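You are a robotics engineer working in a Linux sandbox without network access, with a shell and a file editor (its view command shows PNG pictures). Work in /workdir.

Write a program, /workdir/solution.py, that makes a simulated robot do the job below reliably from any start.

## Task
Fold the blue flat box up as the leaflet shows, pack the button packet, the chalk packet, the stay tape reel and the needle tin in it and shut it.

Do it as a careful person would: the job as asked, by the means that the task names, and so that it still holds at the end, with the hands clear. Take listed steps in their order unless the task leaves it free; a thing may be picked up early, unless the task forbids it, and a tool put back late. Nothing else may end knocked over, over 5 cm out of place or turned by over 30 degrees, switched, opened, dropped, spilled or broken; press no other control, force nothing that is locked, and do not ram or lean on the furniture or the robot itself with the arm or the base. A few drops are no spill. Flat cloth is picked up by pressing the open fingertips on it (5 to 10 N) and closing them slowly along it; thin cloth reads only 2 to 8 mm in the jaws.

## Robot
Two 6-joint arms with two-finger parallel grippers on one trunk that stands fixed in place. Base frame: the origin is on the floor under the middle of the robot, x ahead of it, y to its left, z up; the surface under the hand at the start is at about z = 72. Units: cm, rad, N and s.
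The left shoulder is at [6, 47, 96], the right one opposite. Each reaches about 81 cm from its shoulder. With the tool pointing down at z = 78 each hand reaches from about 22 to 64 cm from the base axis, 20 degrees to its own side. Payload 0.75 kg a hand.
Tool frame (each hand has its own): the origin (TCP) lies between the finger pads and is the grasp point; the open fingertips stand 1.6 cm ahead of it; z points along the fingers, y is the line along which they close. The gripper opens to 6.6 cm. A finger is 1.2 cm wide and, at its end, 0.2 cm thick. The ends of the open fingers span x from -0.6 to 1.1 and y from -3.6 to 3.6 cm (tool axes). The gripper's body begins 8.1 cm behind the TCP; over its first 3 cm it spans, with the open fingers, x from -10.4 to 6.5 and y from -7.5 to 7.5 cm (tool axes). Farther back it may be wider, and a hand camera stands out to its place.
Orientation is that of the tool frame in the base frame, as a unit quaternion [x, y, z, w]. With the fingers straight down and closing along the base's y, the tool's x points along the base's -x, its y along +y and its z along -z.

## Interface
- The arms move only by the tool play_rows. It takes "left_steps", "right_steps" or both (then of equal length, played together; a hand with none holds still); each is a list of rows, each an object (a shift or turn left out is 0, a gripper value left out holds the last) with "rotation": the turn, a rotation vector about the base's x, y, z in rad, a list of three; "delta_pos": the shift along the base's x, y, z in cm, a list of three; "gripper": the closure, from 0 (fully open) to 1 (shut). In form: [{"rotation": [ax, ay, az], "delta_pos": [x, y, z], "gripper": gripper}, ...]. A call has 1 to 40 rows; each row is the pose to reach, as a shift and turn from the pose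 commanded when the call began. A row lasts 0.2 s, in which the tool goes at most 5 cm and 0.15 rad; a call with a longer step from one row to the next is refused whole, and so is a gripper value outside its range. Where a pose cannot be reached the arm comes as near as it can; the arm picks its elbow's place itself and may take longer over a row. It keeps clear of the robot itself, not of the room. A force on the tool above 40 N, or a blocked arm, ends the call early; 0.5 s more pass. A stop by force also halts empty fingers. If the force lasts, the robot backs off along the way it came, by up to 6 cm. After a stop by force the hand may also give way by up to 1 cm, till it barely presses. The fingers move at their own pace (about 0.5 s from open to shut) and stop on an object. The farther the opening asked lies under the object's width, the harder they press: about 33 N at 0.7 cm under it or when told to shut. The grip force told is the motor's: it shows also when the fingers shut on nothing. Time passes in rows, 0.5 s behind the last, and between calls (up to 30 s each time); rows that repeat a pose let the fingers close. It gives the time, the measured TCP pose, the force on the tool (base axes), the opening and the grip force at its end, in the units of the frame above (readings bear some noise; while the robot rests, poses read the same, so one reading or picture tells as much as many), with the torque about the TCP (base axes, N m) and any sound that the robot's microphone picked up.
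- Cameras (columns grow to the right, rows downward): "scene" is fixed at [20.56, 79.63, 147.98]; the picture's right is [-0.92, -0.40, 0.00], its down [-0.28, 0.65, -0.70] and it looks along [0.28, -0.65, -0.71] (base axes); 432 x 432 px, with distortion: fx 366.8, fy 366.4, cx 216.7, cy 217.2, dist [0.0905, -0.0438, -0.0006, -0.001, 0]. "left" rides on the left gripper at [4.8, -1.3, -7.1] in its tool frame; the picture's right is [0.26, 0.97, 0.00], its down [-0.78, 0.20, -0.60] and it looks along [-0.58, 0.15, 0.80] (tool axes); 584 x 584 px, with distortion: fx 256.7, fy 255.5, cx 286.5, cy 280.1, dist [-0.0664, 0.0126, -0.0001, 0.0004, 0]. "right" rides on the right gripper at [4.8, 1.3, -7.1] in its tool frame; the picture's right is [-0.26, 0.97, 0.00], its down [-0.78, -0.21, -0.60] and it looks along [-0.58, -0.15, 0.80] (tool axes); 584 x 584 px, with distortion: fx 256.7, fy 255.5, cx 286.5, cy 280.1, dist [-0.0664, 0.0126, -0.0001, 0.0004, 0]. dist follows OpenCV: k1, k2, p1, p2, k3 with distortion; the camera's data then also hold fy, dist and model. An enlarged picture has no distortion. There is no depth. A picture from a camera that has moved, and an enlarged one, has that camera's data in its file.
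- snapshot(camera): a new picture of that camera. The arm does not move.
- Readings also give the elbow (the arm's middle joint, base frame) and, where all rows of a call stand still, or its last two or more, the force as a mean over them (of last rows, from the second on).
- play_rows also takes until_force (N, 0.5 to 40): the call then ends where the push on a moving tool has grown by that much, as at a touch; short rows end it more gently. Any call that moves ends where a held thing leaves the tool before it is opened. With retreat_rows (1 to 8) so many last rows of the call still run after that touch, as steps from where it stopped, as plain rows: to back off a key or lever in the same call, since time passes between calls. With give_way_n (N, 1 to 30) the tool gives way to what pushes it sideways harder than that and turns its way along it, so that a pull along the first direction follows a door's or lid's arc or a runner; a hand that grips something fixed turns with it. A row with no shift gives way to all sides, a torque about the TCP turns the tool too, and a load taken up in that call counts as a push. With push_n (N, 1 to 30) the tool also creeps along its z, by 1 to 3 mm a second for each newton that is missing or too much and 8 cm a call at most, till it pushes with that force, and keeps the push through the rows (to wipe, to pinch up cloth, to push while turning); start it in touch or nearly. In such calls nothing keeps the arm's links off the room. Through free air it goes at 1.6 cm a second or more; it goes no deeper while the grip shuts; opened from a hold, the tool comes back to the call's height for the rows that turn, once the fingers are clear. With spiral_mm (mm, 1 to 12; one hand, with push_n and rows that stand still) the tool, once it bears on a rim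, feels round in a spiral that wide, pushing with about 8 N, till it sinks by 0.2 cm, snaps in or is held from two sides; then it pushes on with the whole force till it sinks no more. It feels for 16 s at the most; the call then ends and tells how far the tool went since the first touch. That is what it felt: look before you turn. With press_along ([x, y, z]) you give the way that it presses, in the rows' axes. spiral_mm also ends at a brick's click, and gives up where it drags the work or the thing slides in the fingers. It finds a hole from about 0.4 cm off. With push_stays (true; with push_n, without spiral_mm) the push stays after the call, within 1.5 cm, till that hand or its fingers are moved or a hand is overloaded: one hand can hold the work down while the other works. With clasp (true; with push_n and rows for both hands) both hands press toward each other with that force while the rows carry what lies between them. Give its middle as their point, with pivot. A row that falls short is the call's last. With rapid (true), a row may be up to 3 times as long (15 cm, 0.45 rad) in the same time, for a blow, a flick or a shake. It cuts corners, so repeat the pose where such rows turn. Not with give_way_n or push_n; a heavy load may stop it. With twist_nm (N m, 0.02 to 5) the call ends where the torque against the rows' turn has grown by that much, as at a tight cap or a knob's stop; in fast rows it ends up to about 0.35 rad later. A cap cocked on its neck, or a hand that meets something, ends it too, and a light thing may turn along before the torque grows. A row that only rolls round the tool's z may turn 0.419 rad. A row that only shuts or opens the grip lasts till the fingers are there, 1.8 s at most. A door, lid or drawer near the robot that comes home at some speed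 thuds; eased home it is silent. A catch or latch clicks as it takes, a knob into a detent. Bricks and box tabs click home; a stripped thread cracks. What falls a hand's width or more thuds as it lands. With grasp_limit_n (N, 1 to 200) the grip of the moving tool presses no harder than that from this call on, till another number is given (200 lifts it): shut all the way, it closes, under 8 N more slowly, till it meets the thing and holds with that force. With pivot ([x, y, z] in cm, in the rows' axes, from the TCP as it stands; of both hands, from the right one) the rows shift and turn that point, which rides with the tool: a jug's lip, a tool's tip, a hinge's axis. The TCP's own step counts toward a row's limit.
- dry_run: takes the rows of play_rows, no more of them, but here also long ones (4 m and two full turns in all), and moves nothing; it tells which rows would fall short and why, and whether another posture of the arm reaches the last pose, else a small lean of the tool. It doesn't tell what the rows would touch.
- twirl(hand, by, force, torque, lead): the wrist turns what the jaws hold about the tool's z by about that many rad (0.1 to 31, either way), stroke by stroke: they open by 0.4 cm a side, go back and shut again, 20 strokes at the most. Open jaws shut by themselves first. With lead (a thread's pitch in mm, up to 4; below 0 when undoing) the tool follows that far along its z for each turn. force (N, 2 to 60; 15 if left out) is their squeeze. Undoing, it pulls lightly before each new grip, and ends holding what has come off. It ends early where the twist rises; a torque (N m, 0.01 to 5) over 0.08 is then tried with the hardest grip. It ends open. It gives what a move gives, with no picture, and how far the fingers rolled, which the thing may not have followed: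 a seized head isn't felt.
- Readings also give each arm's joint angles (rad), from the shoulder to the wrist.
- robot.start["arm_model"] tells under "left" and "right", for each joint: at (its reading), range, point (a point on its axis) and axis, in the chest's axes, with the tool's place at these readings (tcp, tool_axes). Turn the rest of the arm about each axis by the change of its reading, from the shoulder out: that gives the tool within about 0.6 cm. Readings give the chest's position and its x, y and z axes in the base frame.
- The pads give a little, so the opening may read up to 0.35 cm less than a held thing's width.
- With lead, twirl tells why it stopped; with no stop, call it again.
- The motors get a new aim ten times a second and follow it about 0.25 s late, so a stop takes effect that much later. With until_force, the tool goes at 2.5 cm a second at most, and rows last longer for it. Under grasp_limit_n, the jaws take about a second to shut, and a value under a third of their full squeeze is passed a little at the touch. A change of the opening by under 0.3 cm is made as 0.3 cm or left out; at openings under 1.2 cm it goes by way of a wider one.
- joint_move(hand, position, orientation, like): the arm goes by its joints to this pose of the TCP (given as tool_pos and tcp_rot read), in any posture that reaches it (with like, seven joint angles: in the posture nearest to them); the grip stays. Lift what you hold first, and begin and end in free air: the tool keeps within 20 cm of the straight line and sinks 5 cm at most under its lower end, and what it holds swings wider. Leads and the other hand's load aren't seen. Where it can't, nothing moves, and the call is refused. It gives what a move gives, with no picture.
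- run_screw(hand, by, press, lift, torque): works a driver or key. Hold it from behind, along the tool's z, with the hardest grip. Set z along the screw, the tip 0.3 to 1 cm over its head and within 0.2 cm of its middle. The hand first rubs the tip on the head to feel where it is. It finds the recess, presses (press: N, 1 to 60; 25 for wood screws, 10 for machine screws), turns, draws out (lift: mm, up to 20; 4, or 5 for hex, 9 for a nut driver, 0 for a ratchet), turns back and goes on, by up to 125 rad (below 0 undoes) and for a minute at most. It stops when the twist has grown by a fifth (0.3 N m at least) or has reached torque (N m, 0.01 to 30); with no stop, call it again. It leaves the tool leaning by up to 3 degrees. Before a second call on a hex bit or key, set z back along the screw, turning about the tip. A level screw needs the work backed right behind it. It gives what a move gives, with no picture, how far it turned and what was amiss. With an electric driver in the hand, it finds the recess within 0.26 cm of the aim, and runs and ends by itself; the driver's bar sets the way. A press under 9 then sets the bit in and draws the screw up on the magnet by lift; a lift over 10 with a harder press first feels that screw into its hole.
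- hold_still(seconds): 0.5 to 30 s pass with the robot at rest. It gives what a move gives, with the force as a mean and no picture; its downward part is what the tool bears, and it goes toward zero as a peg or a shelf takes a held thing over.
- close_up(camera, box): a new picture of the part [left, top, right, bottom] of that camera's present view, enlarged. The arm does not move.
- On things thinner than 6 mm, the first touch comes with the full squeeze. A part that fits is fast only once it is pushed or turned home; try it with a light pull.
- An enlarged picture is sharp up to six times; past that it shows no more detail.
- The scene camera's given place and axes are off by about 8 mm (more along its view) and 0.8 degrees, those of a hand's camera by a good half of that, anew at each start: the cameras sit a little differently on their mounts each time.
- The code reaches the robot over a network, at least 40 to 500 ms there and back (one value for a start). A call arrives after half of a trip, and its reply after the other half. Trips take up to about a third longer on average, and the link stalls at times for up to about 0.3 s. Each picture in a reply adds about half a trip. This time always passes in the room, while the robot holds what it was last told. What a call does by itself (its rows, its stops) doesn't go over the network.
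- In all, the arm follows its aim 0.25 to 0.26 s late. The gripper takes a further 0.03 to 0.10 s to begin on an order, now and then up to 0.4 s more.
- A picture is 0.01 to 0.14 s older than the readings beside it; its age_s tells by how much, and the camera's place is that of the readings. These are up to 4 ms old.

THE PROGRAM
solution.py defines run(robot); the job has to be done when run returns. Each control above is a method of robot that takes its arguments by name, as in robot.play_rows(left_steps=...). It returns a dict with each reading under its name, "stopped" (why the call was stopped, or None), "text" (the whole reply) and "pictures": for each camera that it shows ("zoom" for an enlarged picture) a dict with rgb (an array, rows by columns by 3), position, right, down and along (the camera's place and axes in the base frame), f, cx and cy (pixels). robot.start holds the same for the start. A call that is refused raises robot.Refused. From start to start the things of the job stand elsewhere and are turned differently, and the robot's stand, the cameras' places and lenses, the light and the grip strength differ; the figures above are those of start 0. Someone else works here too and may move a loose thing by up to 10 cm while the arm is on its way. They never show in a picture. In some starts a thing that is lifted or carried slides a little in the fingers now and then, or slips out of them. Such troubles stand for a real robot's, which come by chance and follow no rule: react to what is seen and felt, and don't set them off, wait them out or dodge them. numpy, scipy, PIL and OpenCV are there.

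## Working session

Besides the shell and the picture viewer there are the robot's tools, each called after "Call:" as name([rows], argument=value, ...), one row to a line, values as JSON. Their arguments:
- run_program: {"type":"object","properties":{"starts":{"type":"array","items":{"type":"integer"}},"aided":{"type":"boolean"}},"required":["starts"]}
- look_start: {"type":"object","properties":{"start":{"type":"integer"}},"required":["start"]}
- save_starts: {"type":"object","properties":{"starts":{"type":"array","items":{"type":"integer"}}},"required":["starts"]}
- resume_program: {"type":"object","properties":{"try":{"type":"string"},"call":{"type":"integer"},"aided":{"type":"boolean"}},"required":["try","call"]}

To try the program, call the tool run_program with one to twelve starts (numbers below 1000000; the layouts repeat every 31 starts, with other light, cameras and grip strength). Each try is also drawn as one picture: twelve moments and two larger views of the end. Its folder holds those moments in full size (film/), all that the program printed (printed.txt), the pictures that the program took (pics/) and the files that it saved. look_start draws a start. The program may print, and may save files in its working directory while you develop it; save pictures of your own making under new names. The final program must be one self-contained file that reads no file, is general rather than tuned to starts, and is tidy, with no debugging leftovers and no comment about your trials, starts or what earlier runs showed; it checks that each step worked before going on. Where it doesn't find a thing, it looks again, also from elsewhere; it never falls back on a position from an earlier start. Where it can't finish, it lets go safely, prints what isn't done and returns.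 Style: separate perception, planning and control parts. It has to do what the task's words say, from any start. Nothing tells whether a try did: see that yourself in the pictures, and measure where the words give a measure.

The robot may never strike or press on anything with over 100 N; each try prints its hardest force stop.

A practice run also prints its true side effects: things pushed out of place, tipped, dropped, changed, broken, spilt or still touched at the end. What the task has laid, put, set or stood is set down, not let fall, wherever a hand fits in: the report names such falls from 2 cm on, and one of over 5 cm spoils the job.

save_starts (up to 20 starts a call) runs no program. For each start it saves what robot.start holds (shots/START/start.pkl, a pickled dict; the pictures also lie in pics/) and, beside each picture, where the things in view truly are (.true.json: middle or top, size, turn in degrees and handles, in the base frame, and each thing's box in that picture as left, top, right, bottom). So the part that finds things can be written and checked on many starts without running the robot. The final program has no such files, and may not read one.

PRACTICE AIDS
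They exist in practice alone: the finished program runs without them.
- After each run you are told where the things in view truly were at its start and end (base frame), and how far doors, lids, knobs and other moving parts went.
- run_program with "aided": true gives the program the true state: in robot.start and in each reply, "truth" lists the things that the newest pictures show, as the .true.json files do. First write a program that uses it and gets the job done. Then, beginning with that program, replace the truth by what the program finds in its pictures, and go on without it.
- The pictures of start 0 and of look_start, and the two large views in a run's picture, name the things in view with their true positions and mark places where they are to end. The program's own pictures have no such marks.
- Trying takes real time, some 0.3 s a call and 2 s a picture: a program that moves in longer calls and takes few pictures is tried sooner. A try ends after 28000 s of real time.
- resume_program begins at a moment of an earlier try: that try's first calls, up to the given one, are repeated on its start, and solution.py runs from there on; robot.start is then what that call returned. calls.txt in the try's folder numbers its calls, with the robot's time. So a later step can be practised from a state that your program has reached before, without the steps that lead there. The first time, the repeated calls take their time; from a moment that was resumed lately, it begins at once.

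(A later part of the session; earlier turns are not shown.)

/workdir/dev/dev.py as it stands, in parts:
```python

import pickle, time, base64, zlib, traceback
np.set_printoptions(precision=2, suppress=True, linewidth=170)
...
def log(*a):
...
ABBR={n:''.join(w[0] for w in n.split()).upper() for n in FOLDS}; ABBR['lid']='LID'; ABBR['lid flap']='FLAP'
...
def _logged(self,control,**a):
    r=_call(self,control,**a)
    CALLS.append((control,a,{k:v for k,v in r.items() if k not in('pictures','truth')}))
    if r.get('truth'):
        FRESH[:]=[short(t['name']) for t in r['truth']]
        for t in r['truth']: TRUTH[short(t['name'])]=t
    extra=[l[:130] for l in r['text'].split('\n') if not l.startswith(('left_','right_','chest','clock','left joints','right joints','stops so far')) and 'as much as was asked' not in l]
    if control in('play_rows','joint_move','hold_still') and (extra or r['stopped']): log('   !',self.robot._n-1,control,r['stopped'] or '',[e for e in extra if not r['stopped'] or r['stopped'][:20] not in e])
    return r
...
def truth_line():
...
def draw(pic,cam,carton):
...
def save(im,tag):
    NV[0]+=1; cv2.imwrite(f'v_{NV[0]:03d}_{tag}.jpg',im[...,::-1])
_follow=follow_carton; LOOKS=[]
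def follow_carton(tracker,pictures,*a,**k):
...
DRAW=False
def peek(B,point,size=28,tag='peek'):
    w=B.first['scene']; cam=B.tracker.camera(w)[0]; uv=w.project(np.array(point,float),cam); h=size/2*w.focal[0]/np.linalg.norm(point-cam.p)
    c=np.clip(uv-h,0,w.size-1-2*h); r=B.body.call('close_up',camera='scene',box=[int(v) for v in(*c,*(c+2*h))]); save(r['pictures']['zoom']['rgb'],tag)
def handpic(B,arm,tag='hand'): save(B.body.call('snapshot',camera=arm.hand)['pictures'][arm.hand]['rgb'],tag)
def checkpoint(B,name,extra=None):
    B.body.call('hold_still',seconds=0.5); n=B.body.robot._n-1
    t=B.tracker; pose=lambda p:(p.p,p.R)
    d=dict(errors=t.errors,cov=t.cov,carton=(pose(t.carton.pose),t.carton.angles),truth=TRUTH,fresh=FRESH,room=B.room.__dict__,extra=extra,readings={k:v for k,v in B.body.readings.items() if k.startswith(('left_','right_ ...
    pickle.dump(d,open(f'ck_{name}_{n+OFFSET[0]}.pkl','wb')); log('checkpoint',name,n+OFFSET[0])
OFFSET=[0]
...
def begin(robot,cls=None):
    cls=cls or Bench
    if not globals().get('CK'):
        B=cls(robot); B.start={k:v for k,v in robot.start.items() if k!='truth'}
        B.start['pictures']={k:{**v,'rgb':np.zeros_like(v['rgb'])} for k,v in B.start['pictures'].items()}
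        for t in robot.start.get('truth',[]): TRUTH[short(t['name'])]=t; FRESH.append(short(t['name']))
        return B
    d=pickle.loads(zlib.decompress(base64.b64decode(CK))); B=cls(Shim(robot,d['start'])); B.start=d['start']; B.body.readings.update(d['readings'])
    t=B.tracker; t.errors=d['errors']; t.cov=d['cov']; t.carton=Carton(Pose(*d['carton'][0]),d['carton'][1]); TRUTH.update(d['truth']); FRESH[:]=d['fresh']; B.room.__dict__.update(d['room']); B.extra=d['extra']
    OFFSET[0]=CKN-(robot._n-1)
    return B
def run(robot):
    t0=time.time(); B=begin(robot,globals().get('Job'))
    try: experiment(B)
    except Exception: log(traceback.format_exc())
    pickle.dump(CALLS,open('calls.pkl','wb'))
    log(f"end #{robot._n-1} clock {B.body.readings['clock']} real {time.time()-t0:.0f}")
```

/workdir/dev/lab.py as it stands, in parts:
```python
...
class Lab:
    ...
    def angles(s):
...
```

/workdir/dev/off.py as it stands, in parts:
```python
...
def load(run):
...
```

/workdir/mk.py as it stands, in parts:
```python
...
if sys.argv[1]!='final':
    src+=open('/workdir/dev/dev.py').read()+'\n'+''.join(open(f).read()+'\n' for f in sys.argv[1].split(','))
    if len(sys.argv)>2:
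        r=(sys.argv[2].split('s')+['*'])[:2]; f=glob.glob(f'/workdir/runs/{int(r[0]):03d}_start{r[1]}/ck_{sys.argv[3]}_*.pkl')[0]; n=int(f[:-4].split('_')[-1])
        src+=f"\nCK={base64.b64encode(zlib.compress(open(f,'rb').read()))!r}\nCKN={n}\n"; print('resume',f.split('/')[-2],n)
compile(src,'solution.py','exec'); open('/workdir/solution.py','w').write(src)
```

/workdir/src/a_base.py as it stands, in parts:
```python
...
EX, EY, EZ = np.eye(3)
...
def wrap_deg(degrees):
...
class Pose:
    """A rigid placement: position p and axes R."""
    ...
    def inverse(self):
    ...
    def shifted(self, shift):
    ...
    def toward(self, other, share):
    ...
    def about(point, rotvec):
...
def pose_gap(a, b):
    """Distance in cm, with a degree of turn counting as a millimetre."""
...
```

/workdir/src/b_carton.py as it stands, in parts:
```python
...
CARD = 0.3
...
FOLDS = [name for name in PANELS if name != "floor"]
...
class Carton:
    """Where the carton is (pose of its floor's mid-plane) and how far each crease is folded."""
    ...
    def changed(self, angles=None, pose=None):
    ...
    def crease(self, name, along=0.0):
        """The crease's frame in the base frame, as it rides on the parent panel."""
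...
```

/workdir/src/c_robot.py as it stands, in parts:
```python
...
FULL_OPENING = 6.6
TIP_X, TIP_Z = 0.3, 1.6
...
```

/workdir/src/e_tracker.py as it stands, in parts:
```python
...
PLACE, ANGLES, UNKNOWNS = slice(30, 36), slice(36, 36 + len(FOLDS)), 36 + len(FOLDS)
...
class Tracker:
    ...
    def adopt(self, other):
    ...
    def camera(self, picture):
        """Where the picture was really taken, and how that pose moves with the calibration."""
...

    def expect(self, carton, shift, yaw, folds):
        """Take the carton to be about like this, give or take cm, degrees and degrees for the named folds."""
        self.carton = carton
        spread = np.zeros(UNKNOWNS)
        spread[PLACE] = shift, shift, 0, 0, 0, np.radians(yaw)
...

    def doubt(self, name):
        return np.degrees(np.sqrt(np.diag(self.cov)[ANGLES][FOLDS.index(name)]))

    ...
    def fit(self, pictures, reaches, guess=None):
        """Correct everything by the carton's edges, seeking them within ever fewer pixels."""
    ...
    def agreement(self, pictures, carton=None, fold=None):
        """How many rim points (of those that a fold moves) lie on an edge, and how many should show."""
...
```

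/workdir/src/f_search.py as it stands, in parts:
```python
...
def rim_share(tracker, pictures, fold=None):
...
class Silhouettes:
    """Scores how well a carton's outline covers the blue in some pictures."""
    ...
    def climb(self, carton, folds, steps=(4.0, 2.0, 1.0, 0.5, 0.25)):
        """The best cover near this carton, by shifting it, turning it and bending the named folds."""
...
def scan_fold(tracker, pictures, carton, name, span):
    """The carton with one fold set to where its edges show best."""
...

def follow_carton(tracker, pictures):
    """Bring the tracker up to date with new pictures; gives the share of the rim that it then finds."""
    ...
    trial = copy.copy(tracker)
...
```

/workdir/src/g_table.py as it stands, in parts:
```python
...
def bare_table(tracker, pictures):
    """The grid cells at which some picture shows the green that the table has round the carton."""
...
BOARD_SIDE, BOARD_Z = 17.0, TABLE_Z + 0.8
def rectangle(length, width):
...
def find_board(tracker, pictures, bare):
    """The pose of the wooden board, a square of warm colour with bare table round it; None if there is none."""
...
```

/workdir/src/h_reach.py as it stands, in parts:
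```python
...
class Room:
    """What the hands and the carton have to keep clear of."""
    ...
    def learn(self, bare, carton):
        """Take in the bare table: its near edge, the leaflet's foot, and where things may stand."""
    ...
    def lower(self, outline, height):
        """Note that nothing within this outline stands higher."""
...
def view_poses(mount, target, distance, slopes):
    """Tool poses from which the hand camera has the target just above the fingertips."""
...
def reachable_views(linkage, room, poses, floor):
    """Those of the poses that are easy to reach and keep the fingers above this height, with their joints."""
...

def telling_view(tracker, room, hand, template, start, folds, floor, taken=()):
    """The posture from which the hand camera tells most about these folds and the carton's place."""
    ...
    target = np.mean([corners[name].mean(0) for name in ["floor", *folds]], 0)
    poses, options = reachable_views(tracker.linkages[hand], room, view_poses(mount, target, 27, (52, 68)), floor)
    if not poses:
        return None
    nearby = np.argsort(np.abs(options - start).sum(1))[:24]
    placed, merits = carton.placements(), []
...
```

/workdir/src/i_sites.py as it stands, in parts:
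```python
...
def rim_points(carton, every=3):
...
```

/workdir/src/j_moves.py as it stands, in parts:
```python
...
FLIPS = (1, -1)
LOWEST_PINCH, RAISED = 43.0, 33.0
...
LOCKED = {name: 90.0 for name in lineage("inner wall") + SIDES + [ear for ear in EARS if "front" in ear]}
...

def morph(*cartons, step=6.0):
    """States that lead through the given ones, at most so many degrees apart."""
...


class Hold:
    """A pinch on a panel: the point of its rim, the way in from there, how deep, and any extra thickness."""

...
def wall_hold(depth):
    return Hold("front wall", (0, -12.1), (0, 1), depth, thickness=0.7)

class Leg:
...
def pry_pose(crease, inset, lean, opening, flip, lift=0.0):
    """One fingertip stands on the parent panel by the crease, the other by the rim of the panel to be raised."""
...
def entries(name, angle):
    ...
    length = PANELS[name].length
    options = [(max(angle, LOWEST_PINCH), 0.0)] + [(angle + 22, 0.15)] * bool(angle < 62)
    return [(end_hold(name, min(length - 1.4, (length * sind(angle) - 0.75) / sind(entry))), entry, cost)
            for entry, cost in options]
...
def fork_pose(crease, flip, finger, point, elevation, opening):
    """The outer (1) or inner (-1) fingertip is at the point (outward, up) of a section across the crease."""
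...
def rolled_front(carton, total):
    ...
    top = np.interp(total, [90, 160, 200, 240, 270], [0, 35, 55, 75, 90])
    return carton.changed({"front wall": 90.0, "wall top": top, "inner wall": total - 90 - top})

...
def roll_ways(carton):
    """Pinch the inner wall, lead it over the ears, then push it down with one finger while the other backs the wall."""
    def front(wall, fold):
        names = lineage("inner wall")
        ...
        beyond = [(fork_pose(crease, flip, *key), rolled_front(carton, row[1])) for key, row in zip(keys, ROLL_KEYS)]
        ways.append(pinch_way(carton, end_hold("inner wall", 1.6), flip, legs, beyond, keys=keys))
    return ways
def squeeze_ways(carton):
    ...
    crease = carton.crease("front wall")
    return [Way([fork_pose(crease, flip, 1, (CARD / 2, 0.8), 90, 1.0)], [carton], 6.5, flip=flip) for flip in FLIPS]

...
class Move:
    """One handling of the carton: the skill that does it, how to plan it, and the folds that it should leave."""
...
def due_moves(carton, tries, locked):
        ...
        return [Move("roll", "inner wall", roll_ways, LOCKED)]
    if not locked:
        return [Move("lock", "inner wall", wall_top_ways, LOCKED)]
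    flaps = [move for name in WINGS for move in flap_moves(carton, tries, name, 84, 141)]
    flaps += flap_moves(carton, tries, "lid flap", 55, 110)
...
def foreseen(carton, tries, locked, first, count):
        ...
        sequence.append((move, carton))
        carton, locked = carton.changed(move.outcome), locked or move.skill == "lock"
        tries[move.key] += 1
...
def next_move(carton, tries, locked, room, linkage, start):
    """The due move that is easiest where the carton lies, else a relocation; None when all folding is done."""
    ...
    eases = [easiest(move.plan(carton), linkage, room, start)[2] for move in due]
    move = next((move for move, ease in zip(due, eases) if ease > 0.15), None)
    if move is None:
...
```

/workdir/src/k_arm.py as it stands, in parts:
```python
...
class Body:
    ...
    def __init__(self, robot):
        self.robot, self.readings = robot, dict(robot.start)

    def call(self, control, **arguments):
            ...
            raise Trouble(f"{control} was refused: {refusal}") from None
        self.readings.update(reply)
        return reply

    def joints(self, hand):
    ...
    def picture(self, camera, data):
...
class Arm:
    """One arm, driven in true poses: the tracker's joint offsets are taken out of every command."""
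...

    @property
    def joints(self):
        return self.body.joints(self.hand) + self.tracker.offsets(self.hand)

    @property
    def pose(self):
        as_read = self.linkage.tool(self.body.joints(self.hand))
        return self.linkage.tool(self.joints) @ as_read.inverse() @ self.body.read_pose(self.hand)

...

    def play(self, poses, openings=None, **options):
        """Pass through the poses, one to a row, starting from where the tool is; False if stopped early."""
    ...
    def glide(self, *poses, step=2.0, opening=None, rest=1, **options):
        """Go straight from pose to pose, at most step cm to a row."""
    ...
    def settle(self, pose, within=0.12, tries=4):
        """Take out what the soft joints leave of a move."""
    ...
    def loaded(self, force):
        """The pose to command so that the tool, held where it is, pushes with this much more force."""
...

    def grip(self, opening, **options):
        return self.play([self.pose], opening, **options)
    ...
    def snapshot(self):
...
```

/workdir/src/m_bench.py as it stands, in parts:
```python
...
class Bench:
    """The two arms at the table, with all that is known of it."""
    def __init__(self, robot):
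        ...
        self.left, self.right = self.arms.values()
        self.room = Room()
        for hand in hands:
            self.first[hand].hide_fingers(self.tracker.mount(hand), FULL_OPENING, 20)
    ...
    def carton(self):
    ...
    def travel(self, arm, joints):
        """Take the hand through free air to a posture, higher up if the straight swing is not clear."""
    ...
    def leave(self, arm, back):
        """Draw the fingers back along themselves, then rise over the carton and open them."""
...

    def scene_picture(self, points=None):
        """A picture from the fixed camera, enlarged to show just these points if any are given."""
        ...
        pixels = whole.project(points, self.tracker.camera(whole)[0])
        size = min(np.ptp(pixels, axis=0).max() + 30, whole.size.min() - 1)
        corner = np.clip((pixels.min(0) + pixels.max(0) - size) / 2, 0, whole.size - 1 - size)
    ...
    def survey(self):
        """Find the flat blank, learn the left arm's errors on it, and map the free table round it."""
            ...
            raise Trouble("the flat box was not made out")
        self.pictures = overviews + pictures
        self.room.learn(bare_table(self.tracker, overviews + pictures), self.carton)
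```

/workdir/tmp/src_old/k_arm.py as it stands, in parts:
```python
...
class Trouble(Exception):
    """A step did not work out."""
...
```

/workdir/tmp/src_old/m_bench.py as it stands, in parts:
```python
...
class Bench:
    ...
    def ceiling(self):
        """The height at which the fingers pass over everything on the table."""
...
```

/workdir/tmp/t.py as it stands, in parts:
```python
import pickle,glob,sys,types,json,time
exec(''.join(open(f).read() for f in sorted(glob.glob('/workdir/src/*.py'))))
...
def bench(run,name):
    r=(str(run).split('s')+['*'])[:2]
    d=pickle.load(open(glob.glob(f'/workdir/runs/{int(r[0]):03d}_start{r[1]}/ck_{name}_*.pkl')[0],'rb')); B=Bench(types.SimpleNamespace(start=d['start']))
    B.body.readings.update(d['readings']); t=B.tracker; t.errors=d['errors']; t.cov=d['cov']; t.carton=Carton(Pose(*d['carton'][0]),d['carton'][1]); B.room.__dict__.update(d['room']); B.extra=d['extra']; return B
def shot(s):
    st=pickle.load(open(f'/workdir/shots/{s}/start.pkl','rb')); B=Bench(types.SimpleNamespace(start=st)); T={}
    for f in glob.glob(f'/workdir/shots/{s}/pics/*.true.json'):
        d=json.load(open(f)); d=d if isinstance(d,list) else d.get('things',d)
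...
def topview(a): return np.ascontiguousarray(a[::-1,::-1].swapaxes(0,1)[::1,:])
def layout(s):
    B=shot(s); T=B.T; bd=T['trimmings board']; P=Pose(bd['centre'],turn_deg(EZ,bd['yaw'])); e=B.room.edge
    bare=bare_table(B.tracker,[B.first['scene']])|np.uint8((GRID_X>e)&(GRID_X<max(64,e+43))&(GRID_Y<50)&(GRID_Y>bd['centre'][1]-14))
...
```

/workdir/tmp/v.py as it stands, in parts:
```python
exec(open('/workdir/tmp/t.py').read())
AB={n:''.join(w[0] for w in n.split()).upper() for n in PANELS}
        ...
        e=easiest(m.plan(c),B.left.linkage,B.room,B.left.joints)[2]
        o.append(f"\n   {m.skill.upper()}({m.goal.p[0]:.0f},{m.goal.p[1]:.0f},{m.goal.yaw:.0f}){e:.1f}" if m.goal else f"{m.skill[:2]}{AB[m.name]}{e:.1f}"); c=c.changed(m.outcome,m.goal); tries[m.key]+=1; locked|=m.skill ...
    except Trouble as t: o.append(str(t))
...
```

```bash
cd /workdir; python3 - <<'E'
s=open('/workdir/src/j_moves.py').read()
s=s.replace('''    options = [(max(angle, LOWEST_PINCH), 0.0)] + [(angle + 22, 0.15)] * bool(angle < 62)
''','''    options = [(max(angle, LOWEST_PINCH), 0.0)] + [(angle + slant, slant ** 2 / 4000) for slant in (22, 38)
                                                   if angle + slant < 92]
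''')
s=s.replace('''    if not locked:
        return [Move("lock", "inner wall", wall_top_ways, LOCKED)]
''','''    if not locked and tries["press", "wall top"] > tries["squeeze", "inner wall"]:
        return [Move("squeeze", "inner wall", squeeze_ways, LOCKED)]
    if not locked:
        return [Move("press", "wall top", wall_top_ways, LOCKED)]
''')
s=s.replace('''move.skill == "lock"''','''move.skill == "press"''')
s=s.replace('if ease > 0.15), None)','if ease > 0.2), None)')
s=s.replace('''beyond, keys=keys))''','''beyond, keys=keys, crease=crease))''')
s=s.replace('''[carton], 6.5, flip=flip) for flip in FLIPS]''','''[carton], 6.5, flip=flip, crease=crease)
            for flip in FLIPS]''')
s=s.replace('''    def front(wall, fold):''','''    def front(wall, fold):''')
open('/workdir/src/j_moves.py','w').write(s)

s=open('/workdir/src/k_arm.py').read()
s=s.replace('''        self.robot, self.readings = robot, dict(robot.start)
''','''        self.robot, self.readings, self.clicks = robot, dict(robot.start), 0
''')
s=s.replace('''        self.readings.update(reply)
''','''        self.readings.update(reply)
        self.clicks += sum(line.count("click") for line in reply["text"].splitlines() if line.startswith("heard"))
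''')
s=s.replace('''    def play(self, poses''','''    @property
    def torque(self):
        return np.array(self.body.readings[self.hand + "_wrist_torque"])

    def fingertip(self, side):
        return self.pose([TIP_X, side * self.opening / 2, TIP_Z])

    def play(self, poses''')
s=s.replace('''    def grip(self, opening''','''    def unload(self):
        self.play([self.loaded(self.force)] * 2)

    def wait(self, seconds):
        self.body.call("hold_still", seconds=seconds)

    def grip(self, opening''')
open('/workdir/src/k_arm.py','w').write(s)

s=open('/workdir/src/m_bench.py').read()
s=s.replace('''        self.pictures = overviews + pictures
        self.room.learn(bare_table(self.tracker, overviews + pictures), self.carton)
''','''        bare = bare_table(self.tracker, overviews + pictures)
        self.room.learn(bare, self.carton)
        self.board = find_board(self.tracker, overviews + pictures, bare)
        if self.board:
            self.room.lower(self.board(rectangle(BOARD_SIDE + 7, BOARD_SIDE + 7)), 3.0)

    def look(self, arm, cartons, shift, yaw, folds):
        """Find the carton anew. It should be like the first of the cartons, within these cm and degrees."""
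        priors = [self.tracker.expecting(carton, shift, yaw, folds) for carton in cartons]
        self.tracker.adopt(priors[0])
        loose = [name for name in FOLDS if self.tracker.doubt(name) > 4]
        pictures = []
        for count in range(1, 6):
            eyes = [picture.pose.p for picture in pictures]
            posture = telling_view(self.tracker, self.room, arm.hand, self.first[arm.hand], arm.joints, loose, eyes)
            if posture is not None:
                self.travel(arm, posture)
                pictures.append(arm.snapshot())
            if posture is None or count == 3:
                pictures.append(self.scene_picture(rim_points(self.carton) + 8 * np.resize([EX, EY, -EX, -EY], (
                    len(rim_points(self.carton)), 3))))
                priors += [prior.expecting(prior.carton, 6, 25, {name: 20 for name in loose}) for prior in priors]
            if count > 1:
                self.tracker.adopt(max((follow_carton(prior, pictures) for prior in priors),
                                       key=lambda trial: rim_share(trial, pictures)))
                if is_convincing(self.tracker, pictures, loose):
                    return
        if rim_share(self.tracker, pictures) < 0.4:
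            raise Trouble("the box was lost from sight")

    def glance(self, arm):
        """Whether the carton still lies where it did, by a picture that also sharpens its place."""
        pictures = [arm.snapshot()]
        hits, total = self.tracker.agreement(pictures)
        found = follow_carton(self.tracker.expecting(self.carton, 3, 10, {}), pictures)
        moved = pose_gap(found.carton.pose, self.carton.pose) > 0.6 and found.agreement(pictures)[0] > 1.2 * hits + 8
        if moved or hits < 0.3 * total - 10:
            return False
        self.tracker.adopt(self.tracker.expecting(self.carton, 0.1, 0.3, {}))
        self.tracker.fit(pictures, (5, 4, 3))
        return True

    def reach(self, arm, plan):
        """Bring the open hand over the start of the best way that the plan gives; None if the carton has moved."""
        index, posture, ease = easiest(plan(self.carton), arm.linkage, self.room, arm.joints)
        if ease < -0.05:
            raise Trouble("the box lies out of reach")
        self.travel(arm, posture)
        if not self.glance(arm):
            self.look(arm, [self.carton], 5, 20, {})
            return None
        ways = plan(self.carton)
        return ways[min(index, len(ways) - 1)]
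''')
s=s.replace("        self.room = Room()\n","        self.room, self.board = Room(), None\n")
s=s.replace('''                pictures.append(self.scene_picture(rim_points(self.carton) + 8 * np.resize([EX, EY, -EX, -EY], (
                    len(rim_points(self.carton)), 3))))
''','''                pictures.append(self.scene_picture(rim_points(self.carton), 90))
''')
s=s.replace("def scene_picture(self, points=None):","def scene_picture(self, points=None, margin=30):").replace(".max() + 30, whole",".max() + margin, whole")
open('/workdir/src/m_bench.py','w').write(s)

s=open('/workdir/src/e_tracker.py').read()
a=s.index('    def expect(self'); b=s.index('    def doubt')
s=s[:a]+'''    def expecting(self, carton, shift, yaw, folds):
        """A copy that takes the carton to be like this, give or take cm, degrees and degrees for the named folds."""
        spread = np.zeros(UNKNOWNS)
        spread[PLACE] = shift, shift, 0, 0, 0, np.radians(yaw)
        spread[ANGLES] = np.radians([folds.get(name, 0.0) for name in FOLDS])
        other = copy.copy(self)
        other.carton, other.cov = carton, self.cov + np.diag(spread ** 2)
        return other

'''+s[b:]
open('/workdir/src/e_tracker.py','w').write(s)

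s=open('/workdir/src/f_search.py').read()
a=s.index('def follow_carton')
s=s[:a]+'''def follow_carton(prior, pictures):
    """A copy of the tracker that is brought up to date with new pictures."""
    loose = [name for name in FOLDS if prior.doubt(name) > 4]
    rough, tracker = copy.copy(prior), copy.copy(prior)
    rough.fit(pictures, (10, 7, 5, 3), Silhouettes(prior, pictures).climb(prior.carton, loose))
    guess = rough.carton
    for name in loose:
        guess = scan_fold(prior, pictures, guess, name, min(3 * prior.doubt(name), 100))
    tracker.fit(pictures, (6, 5, 4, 3, 3), guess)
    return tracker


def is_convincing(tracker, pictures, folds):
    """Whether most of the rim lies on edges, also that of each of these folds."""
    shown = [name for name in folds if tracker.agreement(pictures, fold=name)[1] > 8]
    return rim_share(tracker, pictures) > 0.55 and all(rim_share(tracker, pictures, name) > 0.45 for name in shown)
'''
open('/workdir/src/f_search.py','w').write(s)

s=open('/workdir/src/h_reach.py').read()
s=s.replace("def telling_view(tracker, room, hand, template, start, folds, floor, taken=()):","def telling_view(tracker, room, hand, template, start, folds, taken):")
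s=s.replace('''    poses, options = reachable_views(tracker.linkages[hand], room, view_poses(mount, target, 27, (52, 68)), floor)
''','''    poses, options = reachable_views(tracker.linkages[hand], room, view_poses(mount, target, 27, (52, 68)),
                                     ceiling(carton))
''')
s=s.replace("np.argsort(np.abs(options - start).sum(1))[:24]","np.argsort(np.abs(options - start).sum(1))[:32]")
open('/workdir/src/h_reach.py','w').write(s)
E
cat > src/n_folder.py <<'E'


# ---------------------------------------------------------------- control: folding

class Mishap(Exception):
    """A handling broke off; it may be tried again after a new look."""


class Folder(Bench):
    """Folds the blank up with the left hand, move by move, looking after each at what it has done."""

    MOST_TRIES = {"pry": 8, "pinch": 5, "roll": 4, "squeeze": 3, "press": 4, "drag": 5}

    def __init__(self, robot):
        super().__init__(robot)
        self.tries = Counter()

    @property
    def locked(self):
        """The double wall's two tabs click as they go home."""
        return self.body.clicks >= 2 or (self.tries["press", "wall top"] >= 3 and self.carton.angles["front wall"] > 85)

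    def fold(self):
        while move := next_move(self.carton, self.tries, self.locked, self.room, self.left.linkage, self.left.joints):
            self.perform(move)

    def perform(self, move):
        arm = self.left
        if self.tries[move.key] >= (25 if move.goal else self.MOST_TRIES[move.skill]):
            raise Trouble(f"the {move.name} would not go where it should")
        way = self.reach(arm, move.plan)
        if way is None:
            return
        self.tries[move.key] += 1
        before = self.carton
        try:
            getattr(self, move.skill)(arm, way)
        except Mishap:
            arm.unload()
            arm.grip(arm.opening + 2.0, grasp_limit_n=200)
            self.leave(arm, 4.0)
        after = before.changed(move.outcome, move.goal)
        spreads = {name: 3.0 for name in FOLDS if before.angles[name] > 3}
        spreads.update({name: 8 + 0.3 * abs(angle - before.angles[name]) for name, angle in move.outcome.items()})
        self.look(arm, [after, morph(before, after, step=1e4)[1], before], 1.5, 8, spreads)

    @staticmethod
    def play(arm, poses, openings=None, **options):
        if not arm.play(poses, openings, **options):
            raise Mishap

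    def descend(self, arm, way, pose, opening):
        """From over the way's start to this pose just short of the carton."""
        if not arm.glide(way.hover, pose, opening=opening, grasp_limit_n=200):
            raise Mishap
        arm.settle(pose, 0.15, 2)

    def pry(self, arm, way):
        axis, holding = way.crease.R[:, 1], 25 * EZ + 6 * way.crease.R[:, 0]

        def lean(degrees, closing=0.0):
            over = Pose.about(arm.fingertip(-way.flip), -axis * np.radians(degrees))
            pose = over @ arm.loaded(0.6 * (arm.force - holding))
            return pose.shifted(-way.flip * pose.R[:, 1] * closing / 2)

        opening = way.openings[0] + 0.5
        above = pry_pose(way.crease, way.inset, way.leans[0] + 1.3, opening, way.flip, 0.4)
        self.descend(arm, way, above, opening)
        self.play(arm, [above.shifted(-0.65 * EZ)] * 2)
        arm.press(holding, 3.5)
        for _ in range(5):
            if arm.torque @ axis > 0.25:
                break
            self.play(arm, [lean(0.9)])
        self.play(arm, [arm.pose], opening - 1.8, grasp_limit_n=5)
        for _ in range(5):
            if arm.torque @ axis < 0.12:
                break
            self.play(arm, [lean(-0.8)])
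        seat = arm.opening - way.openings[0]
        for stage, width in enumerate(way.openings[1:] + seat):
            step = lean(way.leans[stage + 1] - way.leans[stage], way.openings[stage] - way.openings[stage + 1])
            self.play(arm, [step], width - 1.6, grasp_limit_n=min(6 + stage, 8))
            if arm.opening < width - 1.0:
                break
        else:
            arm.wait(4)
        arm.play([arm.loaded(arm.force).shifted(0.3 * EZ)] * 2)
        clear = arm.pose.shifted(0.5 * EZ + 0.5 * way.flip * arm.pose.R[:, 1])
        arm.play([clear] * 2, min(FULL_OPENING, arm.opening + 1.4), grasp_limit_n=200)
        self.leave(arm, 5.0)

    def take(self, arm, way):
        """Slip the fingers round the panel's rim and shut them."""
        entry, first = way.poses[0], way.poses[1].shifted(0.1 * EZ)
        self.descend(arm, way, entry.shifted(-(way.hold.depth + 0.8) * entry.R[:, 2]), way.opening)
        if not arm.glide(entry, step=1.0):
            raise Mishap
        if way.scoops:
            raised = first.shifted(way.flip * first.R[:, 1] * (way.opening - CARD) / 2)
            poses = [entry.toward(raised, k / 3) for k in (1, 2, 3)] + [raised.toward(first, k / 3) for k in (1, 2, 3)]
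            self.play(arm, poses + [first] * 2, way.opening * np.array([1, 1, 1, 0.66, 0.33, 0, 0, 0]))
        else:
            self.play(arm, [first] * 3, 0.0)
        if arm.opening < 0.08 + way.hold.thickness / 2:
            raise Mishap

    def lead(self, arm, way):
        """Lead the pinched panel along the way's legs, keeping the carton pressed to the table where they ask."""
        lift = 0.1
        for leg in way.legs:
            lift = lift if leg.lift is None else leg.lift
            count = len(leg.states) - 1
            for indices in np.array_split(np.arange(1, count + 1), max(1, round(count / leg.stage))):
                poses = [way.hold.pose(leg.states[index], way.flip).shifted(lift * EZ) for index in indices]
                self.play(arm, poses + poses[-1:])
                if arm.opening < 0.08:
                    raise Mishap
                if leg.bear is not None:
                    lift += np.clip((arm.force[2] - leg.bear) / 30, -0.3, 0.4)
            if leg.press:
                arm.press(leg.press * EZ, 3.5)
            if leg.pause:
                arm.wait(leg.pause)
            if leg.press and leg.pause:
                arm.unload()

    def pinch(self, arm, way):
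        self.take(arm, way)
        self.lead(arm, way)
        arm.play([arm.pose] * 3, 2.2 + way.hold.thickness)
        self.leave(arm, way.hold.depth + 1.5)

    def drag(self, arm, way):
        self.descend(arm, way, way.poses[0].shifted(0.4 * EZ), 5.0)
        self.play(arm, [way.poses[0].shifted(-0.1 * EZ)] * 2)
        arm.press(14 * EZ, 4)
        for pose in way.poses[2::2] + way.poses[-1:] * 3:
            aim = Pose([*pose.p[:2], arm.pose.p[2] + np.clip((arm.force[2] - 14) / 30, -0.3, 0.3)], pose.R)
            if not arm.glide(aim, step=1.0):
                raise Mishap
        arm.unload()
        self.leave(arm, 2.0)

    def roll(self, arm, way):
        self.body.clicks = 0
        self.take(arm, way)
        self.lead(arm, way)
        for last, (finger, *key) in zip(way.keys, way.keys[1:]):
            count = int(max(abs(key[1] - last[2]) / 6, abs(key[2] - last[3]) / 0.4, 2)) + 1
            points, elevations, openings = (np.linspace(a, b, count + 1) for a, b in zip(last[1:], key))
            poses = [fork_pose(way.crease, way.flip, finger, *row) for row in zip(points, elevations, openings)][1:]
            self.play(arm, poses + poses[-1:] * 2, [*openings, openings[-1]])
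        self.clamp(arm, way)

    def squeeze(self, arm, way):
        self.descend(arm, way, way.poses[0].shifted(5.2 * EZ), 5.0)
        if not arm.glide(way.poses[0], step=1.0):
            raise Mishap
        self.clamp(arm, way)

    def clamp(self, arm, way):
        """Squeeze the foot of the double wall, rocking the hand so that the tabs slide over the floor."""
        pose = fork_pose(way.crease, way.flip, 1, (CARD / 2, 0.9), 90, 1.0)
        self.play(arm, [pose] * 3, 0.0)
        for rock in (6, -4, 6, 0):
            if arm.opening > 0.95 or rock == 0:
                self.play(arm, [Pose.about(way.crease.p, way.crease.R[:, 1] * np.radians(rock)) @ pose] * 2)
        arm.play([pose] * 3, 2.6)
        self.leave(arm, 5.5)

    def press(self, arm, way):
        self.descend(arm, way, way.poses[0].shifted(0.1 * EZ), 1.5)
        for force in (10, 20, 28):
            arm.press(force * EZ)
        arm.unload()
        self.leave(arm, 2.0)
E
python3 - <<'E'
s=open('/workdir/src/n_folder.py').read()
s=s.replace("morph(before, after, step=1e4)[1]","between(before, after, 0.5)")
open('/workdir/src/n_folder.py','w').write(s)
s=open('/workdir/src/j_moves.py').read()
a=s.index('def morph'); b=s.index('class Hold')
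s=s[:a]+'''def between(a, b, share):
    return Carton(a.pose.toward(b.pose, share),
                  {name: a.angles[name] + share * (b.angles[name] - a.angles[name]) for name in FOLDS})


def morph(*cartons, step=6.0):
    """States that lead through the given ones, at most so many degrees apart."""
    states = [cartons[0]]
    for a, b in zip(cartons, cartons[1:]):
        change = max([abs(a.angles[name] - b.angles[name]) for name in FOLDS] + [6 * pose_gap(a.pose, b.pose)])
        states += [between(a, b, share) for share in np.linspace(0, 1, int(change / step) + 2)[1:]]
    return states


'''+s[b:]
open('/workdir/src/j_moves.py','w').write(s)
s=open('/workdir/dev/dev.py').read()
a=s.index('_follow=follow_carton'); b=s.index('def peek')
s=s[:a]+'''DRAW=False; VERB=0; LAST=[]
_conv=is_convincing
def is_convincing(tracker,pictures,folds):
    r=_conv(tracker,pictures,folds); LAST[:]=[len(pictures),rim_share(tracker,pictures)]
    if not r: log('   unsure',len(pictures),f'{LAST[1]:.2f}',{ABBR[n]:(round(tracker.carton.angles[n]),*map(int,tracker.agreement(pictures,fold=n))) for n in folds})
    if DRAW or not r:
        for p in pictures[-2:]: save(draw(p,tracker.camera(p)[0],tracker.carton),'fit')
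    return r
_perform=Folder.perform; _glance=Bench.glance; _play=Arm.play; _easiest=easiest; EASE=[None]; NM=[0]; STOP=[None]
def easiest(*a):
    r=_easiest(*a); EASE[0]=(r[0],round(r[2],2)); return r
def diffs(B):
    c=B.carton; b=TRUTH.get('box'); o=[]
    for n in FOLDS:
        t=TRUTH[n].get('now') if n in TRUTH and n in FRESH else None
        if abs(c.angles[n])>2.5 or abs(t or 0)>2.5: o.append(f"{ABBR[n]}{c.angles[n]:.0f}"+(f"/{t:.0f}" if t is not None and abs(t-c.angles[n])>2.5 else '' if t is not None else '?'))
    return f"({c.pose.p[0]:.1f},{c.pose.p[1]:.1f},{c.pose.yaw:.0f})"+(f"[{b['centre'][0]-c.pose.p[0]:.1f},{b['centre'][1]-c.pose.p[1]:.1f},{wrap_deg(b['yaw']-c.pose.yaw):.0f}] " if b else ' ')+' '.join(o)
class Halt(Exception): pass
def perform(B,move):
    if STOP[0] and STOP[0](B,move): raise Halt
    checkpoint(B,f'm{B.count:02d}',quiet=True); n=B.body.robot._n-1+OFFSET[0]; B.count+=1; NOTE[:]=[]
    try: _perform(B,move)
    finally: log(f"m{B.count-1:02d} #{n} {move.skill} {ABBR.get(move.name,'')}{'>(%.0f,%.0f,%.0f)'%(*move.goal.p[:2],move.goal.yaw) if move.goal else ''} {' '.join(NOTE)} v{LAST[0]}:{LAST[1]:.2f} {diffs(B)}")
LAST[:]=[0,0]; NOTE=[]
def glance(B,arm):
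    NOTE.append(f'e{EASE[0]}'); p=B.carton.pose; r=_glance(B,arm); g=pose_gap(p,B.carton.pose)
    if not r or g>.15: NOTE.append(f'glance {g:.2f}' if r else 'MOVED')
    return r
def play(arm,poses,*a,**k):
    r=_play(arm,poses,*a,**k)
    if VERB: R=arm.tracker.carton.pose.R; P=arm.tracker.carton.pose.inverse()@arm.pose; log(f"  #{arm.body.robot._n-1+OFFSET[0]} {arm.hand[0]} {sys._getframe(1).f_code.co_name[:5]}/{sys._getframe(2).f_code.co_name[:5]} tip {P([TIP_X,0,TIP_Z])} el {np.degrees(np.arcsin(-arm.pose.R[2,2])):.0f} F {(R.T@arm.force).round()} M {(R.T@arm.torque).round(1)} w {arm.opening} | "+(truth_line() if VERB is True else ' '.join(f"{ABBR[n]}={TRUTH[n]['now']:.0f}" for n in FOLDS if ABBR[n] in VERB and n in FRESH)))
    return r
Folder.perform=perform; Bench.glance=glance; Arm.play=play; Bench.count=0
def _mis(self,*a): NOTE.append('MISHAP:'+sys._getframe(1).f_code.co_name+'/'+sys._getframe(2).f_code.co_name)
Mishap.__init__=_mis
'''+s[b:]
s=s.replace("import pickle, time,","import sys, pickle, time,")
s=s.replace("def checkpoint(B,name,extra=None):","def checkpoint(B,name,extra=None,quiet=False):").replace("; log('checkpoint',name,n+OFFSET[0])","\n    if not quiet: log('checkpoint',name,n+OFFSET[0])")
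s=s.replace("room=B.room.__dict__,extra=extra,","room=B.room.__dict__,extra=extra,more=dict(count=B.count,tries=dict(B.tries),clicks=B.body.clicks,board=pose(B.board) if B.board else None),")
s=s.replace("pickle.dump(d,open(f'ck_{name}_{n+OFFSET[0]}.pkl','wb'))","open(f'ck_{name}_{n+OFFSET[0]}.pkz','wb').write(zlib.compress(pickle.dumps(d)))")
s=s.replace("B.extra=d['extra']\n","B.extra=d['extra']\n    m=d.get('more')\n    if m: B.count=m['count']; B.tries=Counter(m['tries']); B.body.clicks=m['clicks']; B.board=Pose(*m['board']) if m['board'] else None\n")
s=s.replace("cls=cls or Bench","cls=cls or Folder")
s=s.replace("    except Exception: log(traceback.format_exc())","    except Halt: log('halt')\n    except Trouble as t: log('TROUBLE',t)\n    except Exception: log(traceback.format_exc())")
s=s.replace("log('   !',self.robot._n-1,","log('   !',self.robot._n-1+OFFSET[0],")
open('/workdir/dev/dev.py','w').write(s)
s=open('/workdir/mk.py').read()
s=s.replace("_*.pkl')[0]","_*.pk?')[0]").replace("zlib.compress(open(f,'rb').read())","(zlib.compress(open(f,'rb').read()) if f[-1]=='l' else open(f,'rb').read())")
open('/workdir/mk.py','w').write(s)
s=open('/workdir/tmp/t.py').read()
s=s.replace("d=pickle.load(open(glob.glob(f'/workdir/runs/{int(r[0]):03d}_start{r[1]}/ck_{name}_*.pkl')[0],'rb')); B=Bench(","f=glob.glob(f'/workdir/runs/{int(r[0]):03d}_start{r[1]}/ck_{name}_*.pk?')[0]; d=open(f,'rb').read(); d=pickle.loads(d if f[-1]=='l' else zlib.decompress(d)); B=Folder(")
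s=s.replace("B.extra=d['extra']; return B","B.extra=d['extra']; m=d.get('more')\n    if m: B.tries=Counter(m['tries']); B.body.clicks=m['clicks']; B.board=Pose(*m['board']) if m['board'] else None\n    return B").replace("import pickle,","import zlib,pickle,")
s=s.replace("def layout(s):\n    B=shot(s); T=B.T; bd=T['trimmings board'];","def layout(s):\n    B=shot(s); T=B.T; bd=T.get('trimmings board') or dict(centre=np.mean([T[n]['centre'] for n in('button packet','chalk packet')],0),yaw=T['chalk packet']['yaw']);")
open('/workdir/tmp/t.py','w').write(s)
E
sed -i "s/m.skill=='lock'/m.skill=='press'/" tmp/v.py
cat > dev/x.py <<'E'
def experiment(B):
    if not globals().get('CK'): B.survey(); log('found',diffs(B),'edge',B.room.edge,'far',B.room.far,'board',B.board.p)
    B.fold(); checkpoint(B,'folded')
E
./mk.py dev/x.py; python3 tmp/v.py 15
```

```text
15 [39.3 12.4] -16 e18 f72: prLS0.4 prLS0.7 
   PINCH(39,25,-128)0.4 piLS0.9 prRS1.0 prRS1.0 piRS0.8 piLFE1.0 piLBE0.4 
   PINCH(48,22,160)1.0 piRFE0.6 piRBE0.7 piFW0.9 
   PINCH(40,22,-32)0.6 roIW0.5 prWT1.0 prLLW0.3 prLLW0.3 prRLW0.3 prRLW0.4 prLF0.8 prLF0.9 
   PINCH(53,14,32)0.5 piLLW0.6 piRLW0.5 piLF0.6 
   PINCH(45,20,32)0.5 piBW0.5 [56s]
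```

Call:
run_program(starts=[13,15], aided=true)

```text
start 13: the program ran to its end; ended at 747 s after 379 calls; force stops 1, the hardest at 43 N; side effects: none; picture: runs/051_start13/film.png
truly, at the start (base frame, cm): blue flat box middle [32.7, 22.6, 72.1], turned -115.0 degrees; button packet middle [42.3, -9.8, 73.6], turned 154.0 degrees; blue flat box inside top [32.9, 22.6, 72.3], turned -115.0 degrees; chalk packet middle [30.8, -13.8, 73.6], turned 154.0 degrees; stay tape reel middle [34.6, -6.1, 73.6], turned 154.0 degrees; needle tin middle [38.5, -17.6, 73.6], turned 154.0 degrees; blue flat box back wall middle [41.6, 18.5, 72.1], turned to -0.0 degrees (shut 90.0, open 0.0); blue flat box right side middle [27.8, 12.2, 72.1], turned to 0.0 degrees (shut 90.0, open 0.0); blue flat box right back ear middle [36.6, 8.1, 72.1], turned to 0.0 degrees (shut 90.0, open 0.0); blue flat box left side middle [37.6, 33.0, 72.1], turned to 0.0 degrees (shut 90.0, open 0.0); blue flat box left back ear middle [46.4, 28.9, 72.1], turned to 0.0 degrees (shut 90.0, open 0.0); blue flat box lid middle [49.9, 14.5, 72.1], turned to 0.0 degrees (shut 90.0, open 0.0); blue flat box front wall middle [23.9, 26.8, 72.1], turned to -0.0 degrees (shut 90.0, open 0.0); trimmings board middle [36.6, -11.8, 72.4], turned 154.0 degrees; blue flat box wall top middle [21.4, 27.9, 72.1], turned to -0.0 degrees (shut 90.0, open 0.0); blue flat box right lid wing middle [45.8, 4.9, 72.1], turned to 0.0 degrees (shut 90.0, open 0.0)
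truly, at the end (base frame, cm): blue flat box middle [32.0, 44.6, 72.1], turned -167.0 degrees; button packet middle [42.3, -9.8, 73.6], turned 154.0 degrees; blue flat box inside top [32.1, 44.5, 72.3], turned -167.0 degrees; chalk packet middle [30.8, -13.8, 73.6], turned 154.0 degrees; stay tape reel middle [34.6, -6.1, 73.6], turned 154.0 degrees; needle tin middle [38.5, -17.6, 73.6], turned 154.0 degrees; blue flat box inner wall middle [30.1, 52.7, 77.6], turned to 72.3 degrees (shut 90.0, open 0.0); blue flat box left side middle [41.2, 46.8, 74.5], turned to 84.5 degrees (shut 90.0, open 0.0); blue flat box left front ear middle [36.7, 53.1, 74.8], turned to 88.5 degrees (shut 90.0, open 0.0); blue flat box left back ear middle [40.2, 39.4, 74.7], turned to 90.7 degrees (shut 90.0, open 0.0); blue flat box wall top middle [29.7, 54.7, 76.2], turned to 29.4 degrees (shut 90.0, open 0.0); blue flat box front wall middle [30.0, 53.3, 74.0], turned to 52.4 degrees (shut 90.0, open 0.0); blue flat box right front ear middle [24.1, 50.1, 74.8], turned to 88.5 degrees (shut 90.0, open 0.0); blue flat box right back ear middle [27.1, 36.1, 74.7], turned to 87.4 degrees (shut 90.0, open 0.0); blue flat box back wall middle [34.3, 35.1, 72.2], turned to 0.1 degrees (shut 90.0, open 0.0); blue flat box right side middle [22.9, 42.5, 74.5], turned to 84.4 degrees (shut 90.0, open 0.0)
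truly, parts that move: blue flat box back wall turns from 90 (shut) to 0 (open) degrees: -0 at the start, -2.6 to 0.7 on the way, 0.1 at the end; blue flat box right side turns from 90 (shut) to 0 (open) degrees: 0 at the start, 0 to 140.7 on the way, 84.4 at the end; blue flat box right back ear turns from 90 (shut) to 0 (open) degrees: 0 at the start, -9.8 to 151.6 on the way, 87.4 at the end; blue flat box left side turns from 90 (shut) to 0 (open) degrees: 0 at the start, 0 to 140.8 on the way, 84.5 at the end; blue flat box left back ear turns from 90 (shut) to 0 (open) degrees: 0 at the start, -10.1 to 156.3 on the way, 90.7 at the end; blue flat box lid turns from 90 (shut) to 0 (open) degrees: 0 at the start, -1.8 to 0.5 on the way, 0 at the end; blue flat box front wall turns from 90 (shut) to 0 (open) degrees: -0 at the start, -0 to 90.9 on the way, 52.4 at the end; blue flat box wall top turns from 90 (shut) to 0 (open) degrees: -0 at the start, -0 to 59.3 on the way, 29.4 at the end

start 15: the program ran to its end; ended at 1118 s after 558 calls; force stops 4, the hardest at 48 N; side effects: none; picture: runs/051_start15/film.png
truly, at the start (base frame, cm): blue flat box middle [39.3, 12.4, 72.1], turned -16.0 degrees; button packet middle [42.3, -16.4, 73.6], turned 172.0 degrees; blue flat box inside top [39.4, 12.5, 72.3], turned -16.0 degrees; chalk packet middle [32.6, -23.8, 73.6], turned 172.0 degrees; stay tape reel middle [33.8, -15.3, 73.6], turned 172.0 degrees; needle tin middle [41.1, -25.0, 73.6], turned 172.0 degrees; blue flat box front wall middle [36.7, 2.9, 72.1], turned to -0.0 degrees (shut 90.0, open 0.0); blue flat box wall top middle [36.0, 0.4, 72.1], turned to -0.0 degrees (shut 90.0, open 0.0); blue flat box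 right front ear middle [47.7, -0.4, 72.1], turned to -0.0 degrees (shut 90.0, open 0.0); blue flat box right side middle [50.4, 9.3, 72.1], turned to 0.0 degrees (shut 90.0, open 0.0); blue flat box inner wall middle [35.3, -2.2, 72.1], turned to 0.0 degrees (shut 90.0, open 0.0); blue flat box back wall middle [42.0, 21.8, 72.1], turned to -0.0 degrees (shut 90.0, open 0.0); blue flat box left front ear middle [25.6, 5.8, 72.1], turned to -0.0 degrees (shut 90.0, open 0.0); blue flat box left side middle [28.3, 15.5, 72.1], turned to 0.0 degrees (shut 90.0, open 0.0); blue flat box right back ear middle [53.0, 18.6, 72.1], turned to 0.0 degrees (shut 90.0, open 0.0); trimmings board middle [37.4, -20.1, 72.4], turned 172.0 degrees
truly, at the end (base frame, cm): blue flat box middle [35.6, 47.9, 72.2], turned -166.0 degrees; button packet middle [42.3, -16.4, 73.6], turned 172.0 degrees; blue flat box inside top [35.7, 47.7, 72.3], turned -166.0 degrees; chalk packet middle [32.6, -23.8, 73.6], turned 172.0 degrees; stay tape reel middle [33.8, -15.3, 73.6], turned 172.0 degrees; needle tin middle [41.1, -25.0, 73.6], turned 172.0 degrees; blue flat box left side middle [44.9, 50.2, 74.5], turned to 80.5 degrees (shut 90.0, open 0.0); blue flat box left back ear middle [44.1, 42.6, 74.9], turned to 87.5 degrees (shut 90.0, open 0.0); blue flat box left front ear middle [40.4, 56.8, 74.9], turned to 81.5 degrees (shut 90.0, open 0.0); blue flat box inner wall middle [32.9, 59.3, 76.8], turned to 43.9 degrees (shut 90.0, open 0.0); blue flat box right back ear middle [30.7, 39.2, 74.8], turned to 84.8 degrees (shut 90.0, open 0.0); blue flat box right front ear middle [27.6, 53.3, 74.9], turned to 88.7 degrees (shut 90.0, open 0.0); blue flat box right side middle [26.5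, 45.7, 74.5], turned to 82.7 degrees (shut 90.0, open 0.0); blue flat box front wall middle [33.4, 57.2, 73.0], turned to 22.2 degrees (shut 90.0, open 0.0); blue flat box wall top middle [32.8, 59.5, 74.2], turned to 34.7 degrees (shut 90.0, open 0.0); blue flat box back wall middle [38.0, 38.4, 72.2], turned to -0.1 degrees (shut 90.0, open 0.0)
truly, parts that move: blue flat box front wall turns from 90 (shut) to 0 (open) degrees: -0 at the start, -0 to 92.3 on the way, 22.2 at the end; blue flat box wall top turns from 90 (shut) to 0 (open) degrees: -0 at the start, -0 to 67.7 on the way, 34.7 at the end; blue flat box right front ear turns from 90 (shut) to 0 (open) degrees: -0 at the start, -9.7 to 151.5 on the way, 88.7 at the end; blue flat box right side turns from 90 (shut) to 0 (open) degrees: 0 at the start, 0 to 140.8 on the way, 82.7 at the end; blue flat box inner wall turns from 90 (shut) to 0 (open) degrees: 0 at the start, 0 to 96.2 on the way, 43.9 at the end; blue flat box back wall turns from 90 (shut) to 0 (open) degrees: -0 at the start, -2.8 to 0.4 on the way, -0.1 at the end; blue flat box left front ear turns from 90 (shut) to 0 (open) degrees: -0 at the start, -0.4 to 149.7 on the way, 81.5 at the end; blue flat box left side turns from 90 (shut) to 0 (open) degrees: 0 at the start, 0 to 134.4 on the way, 80.5 at the end
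```

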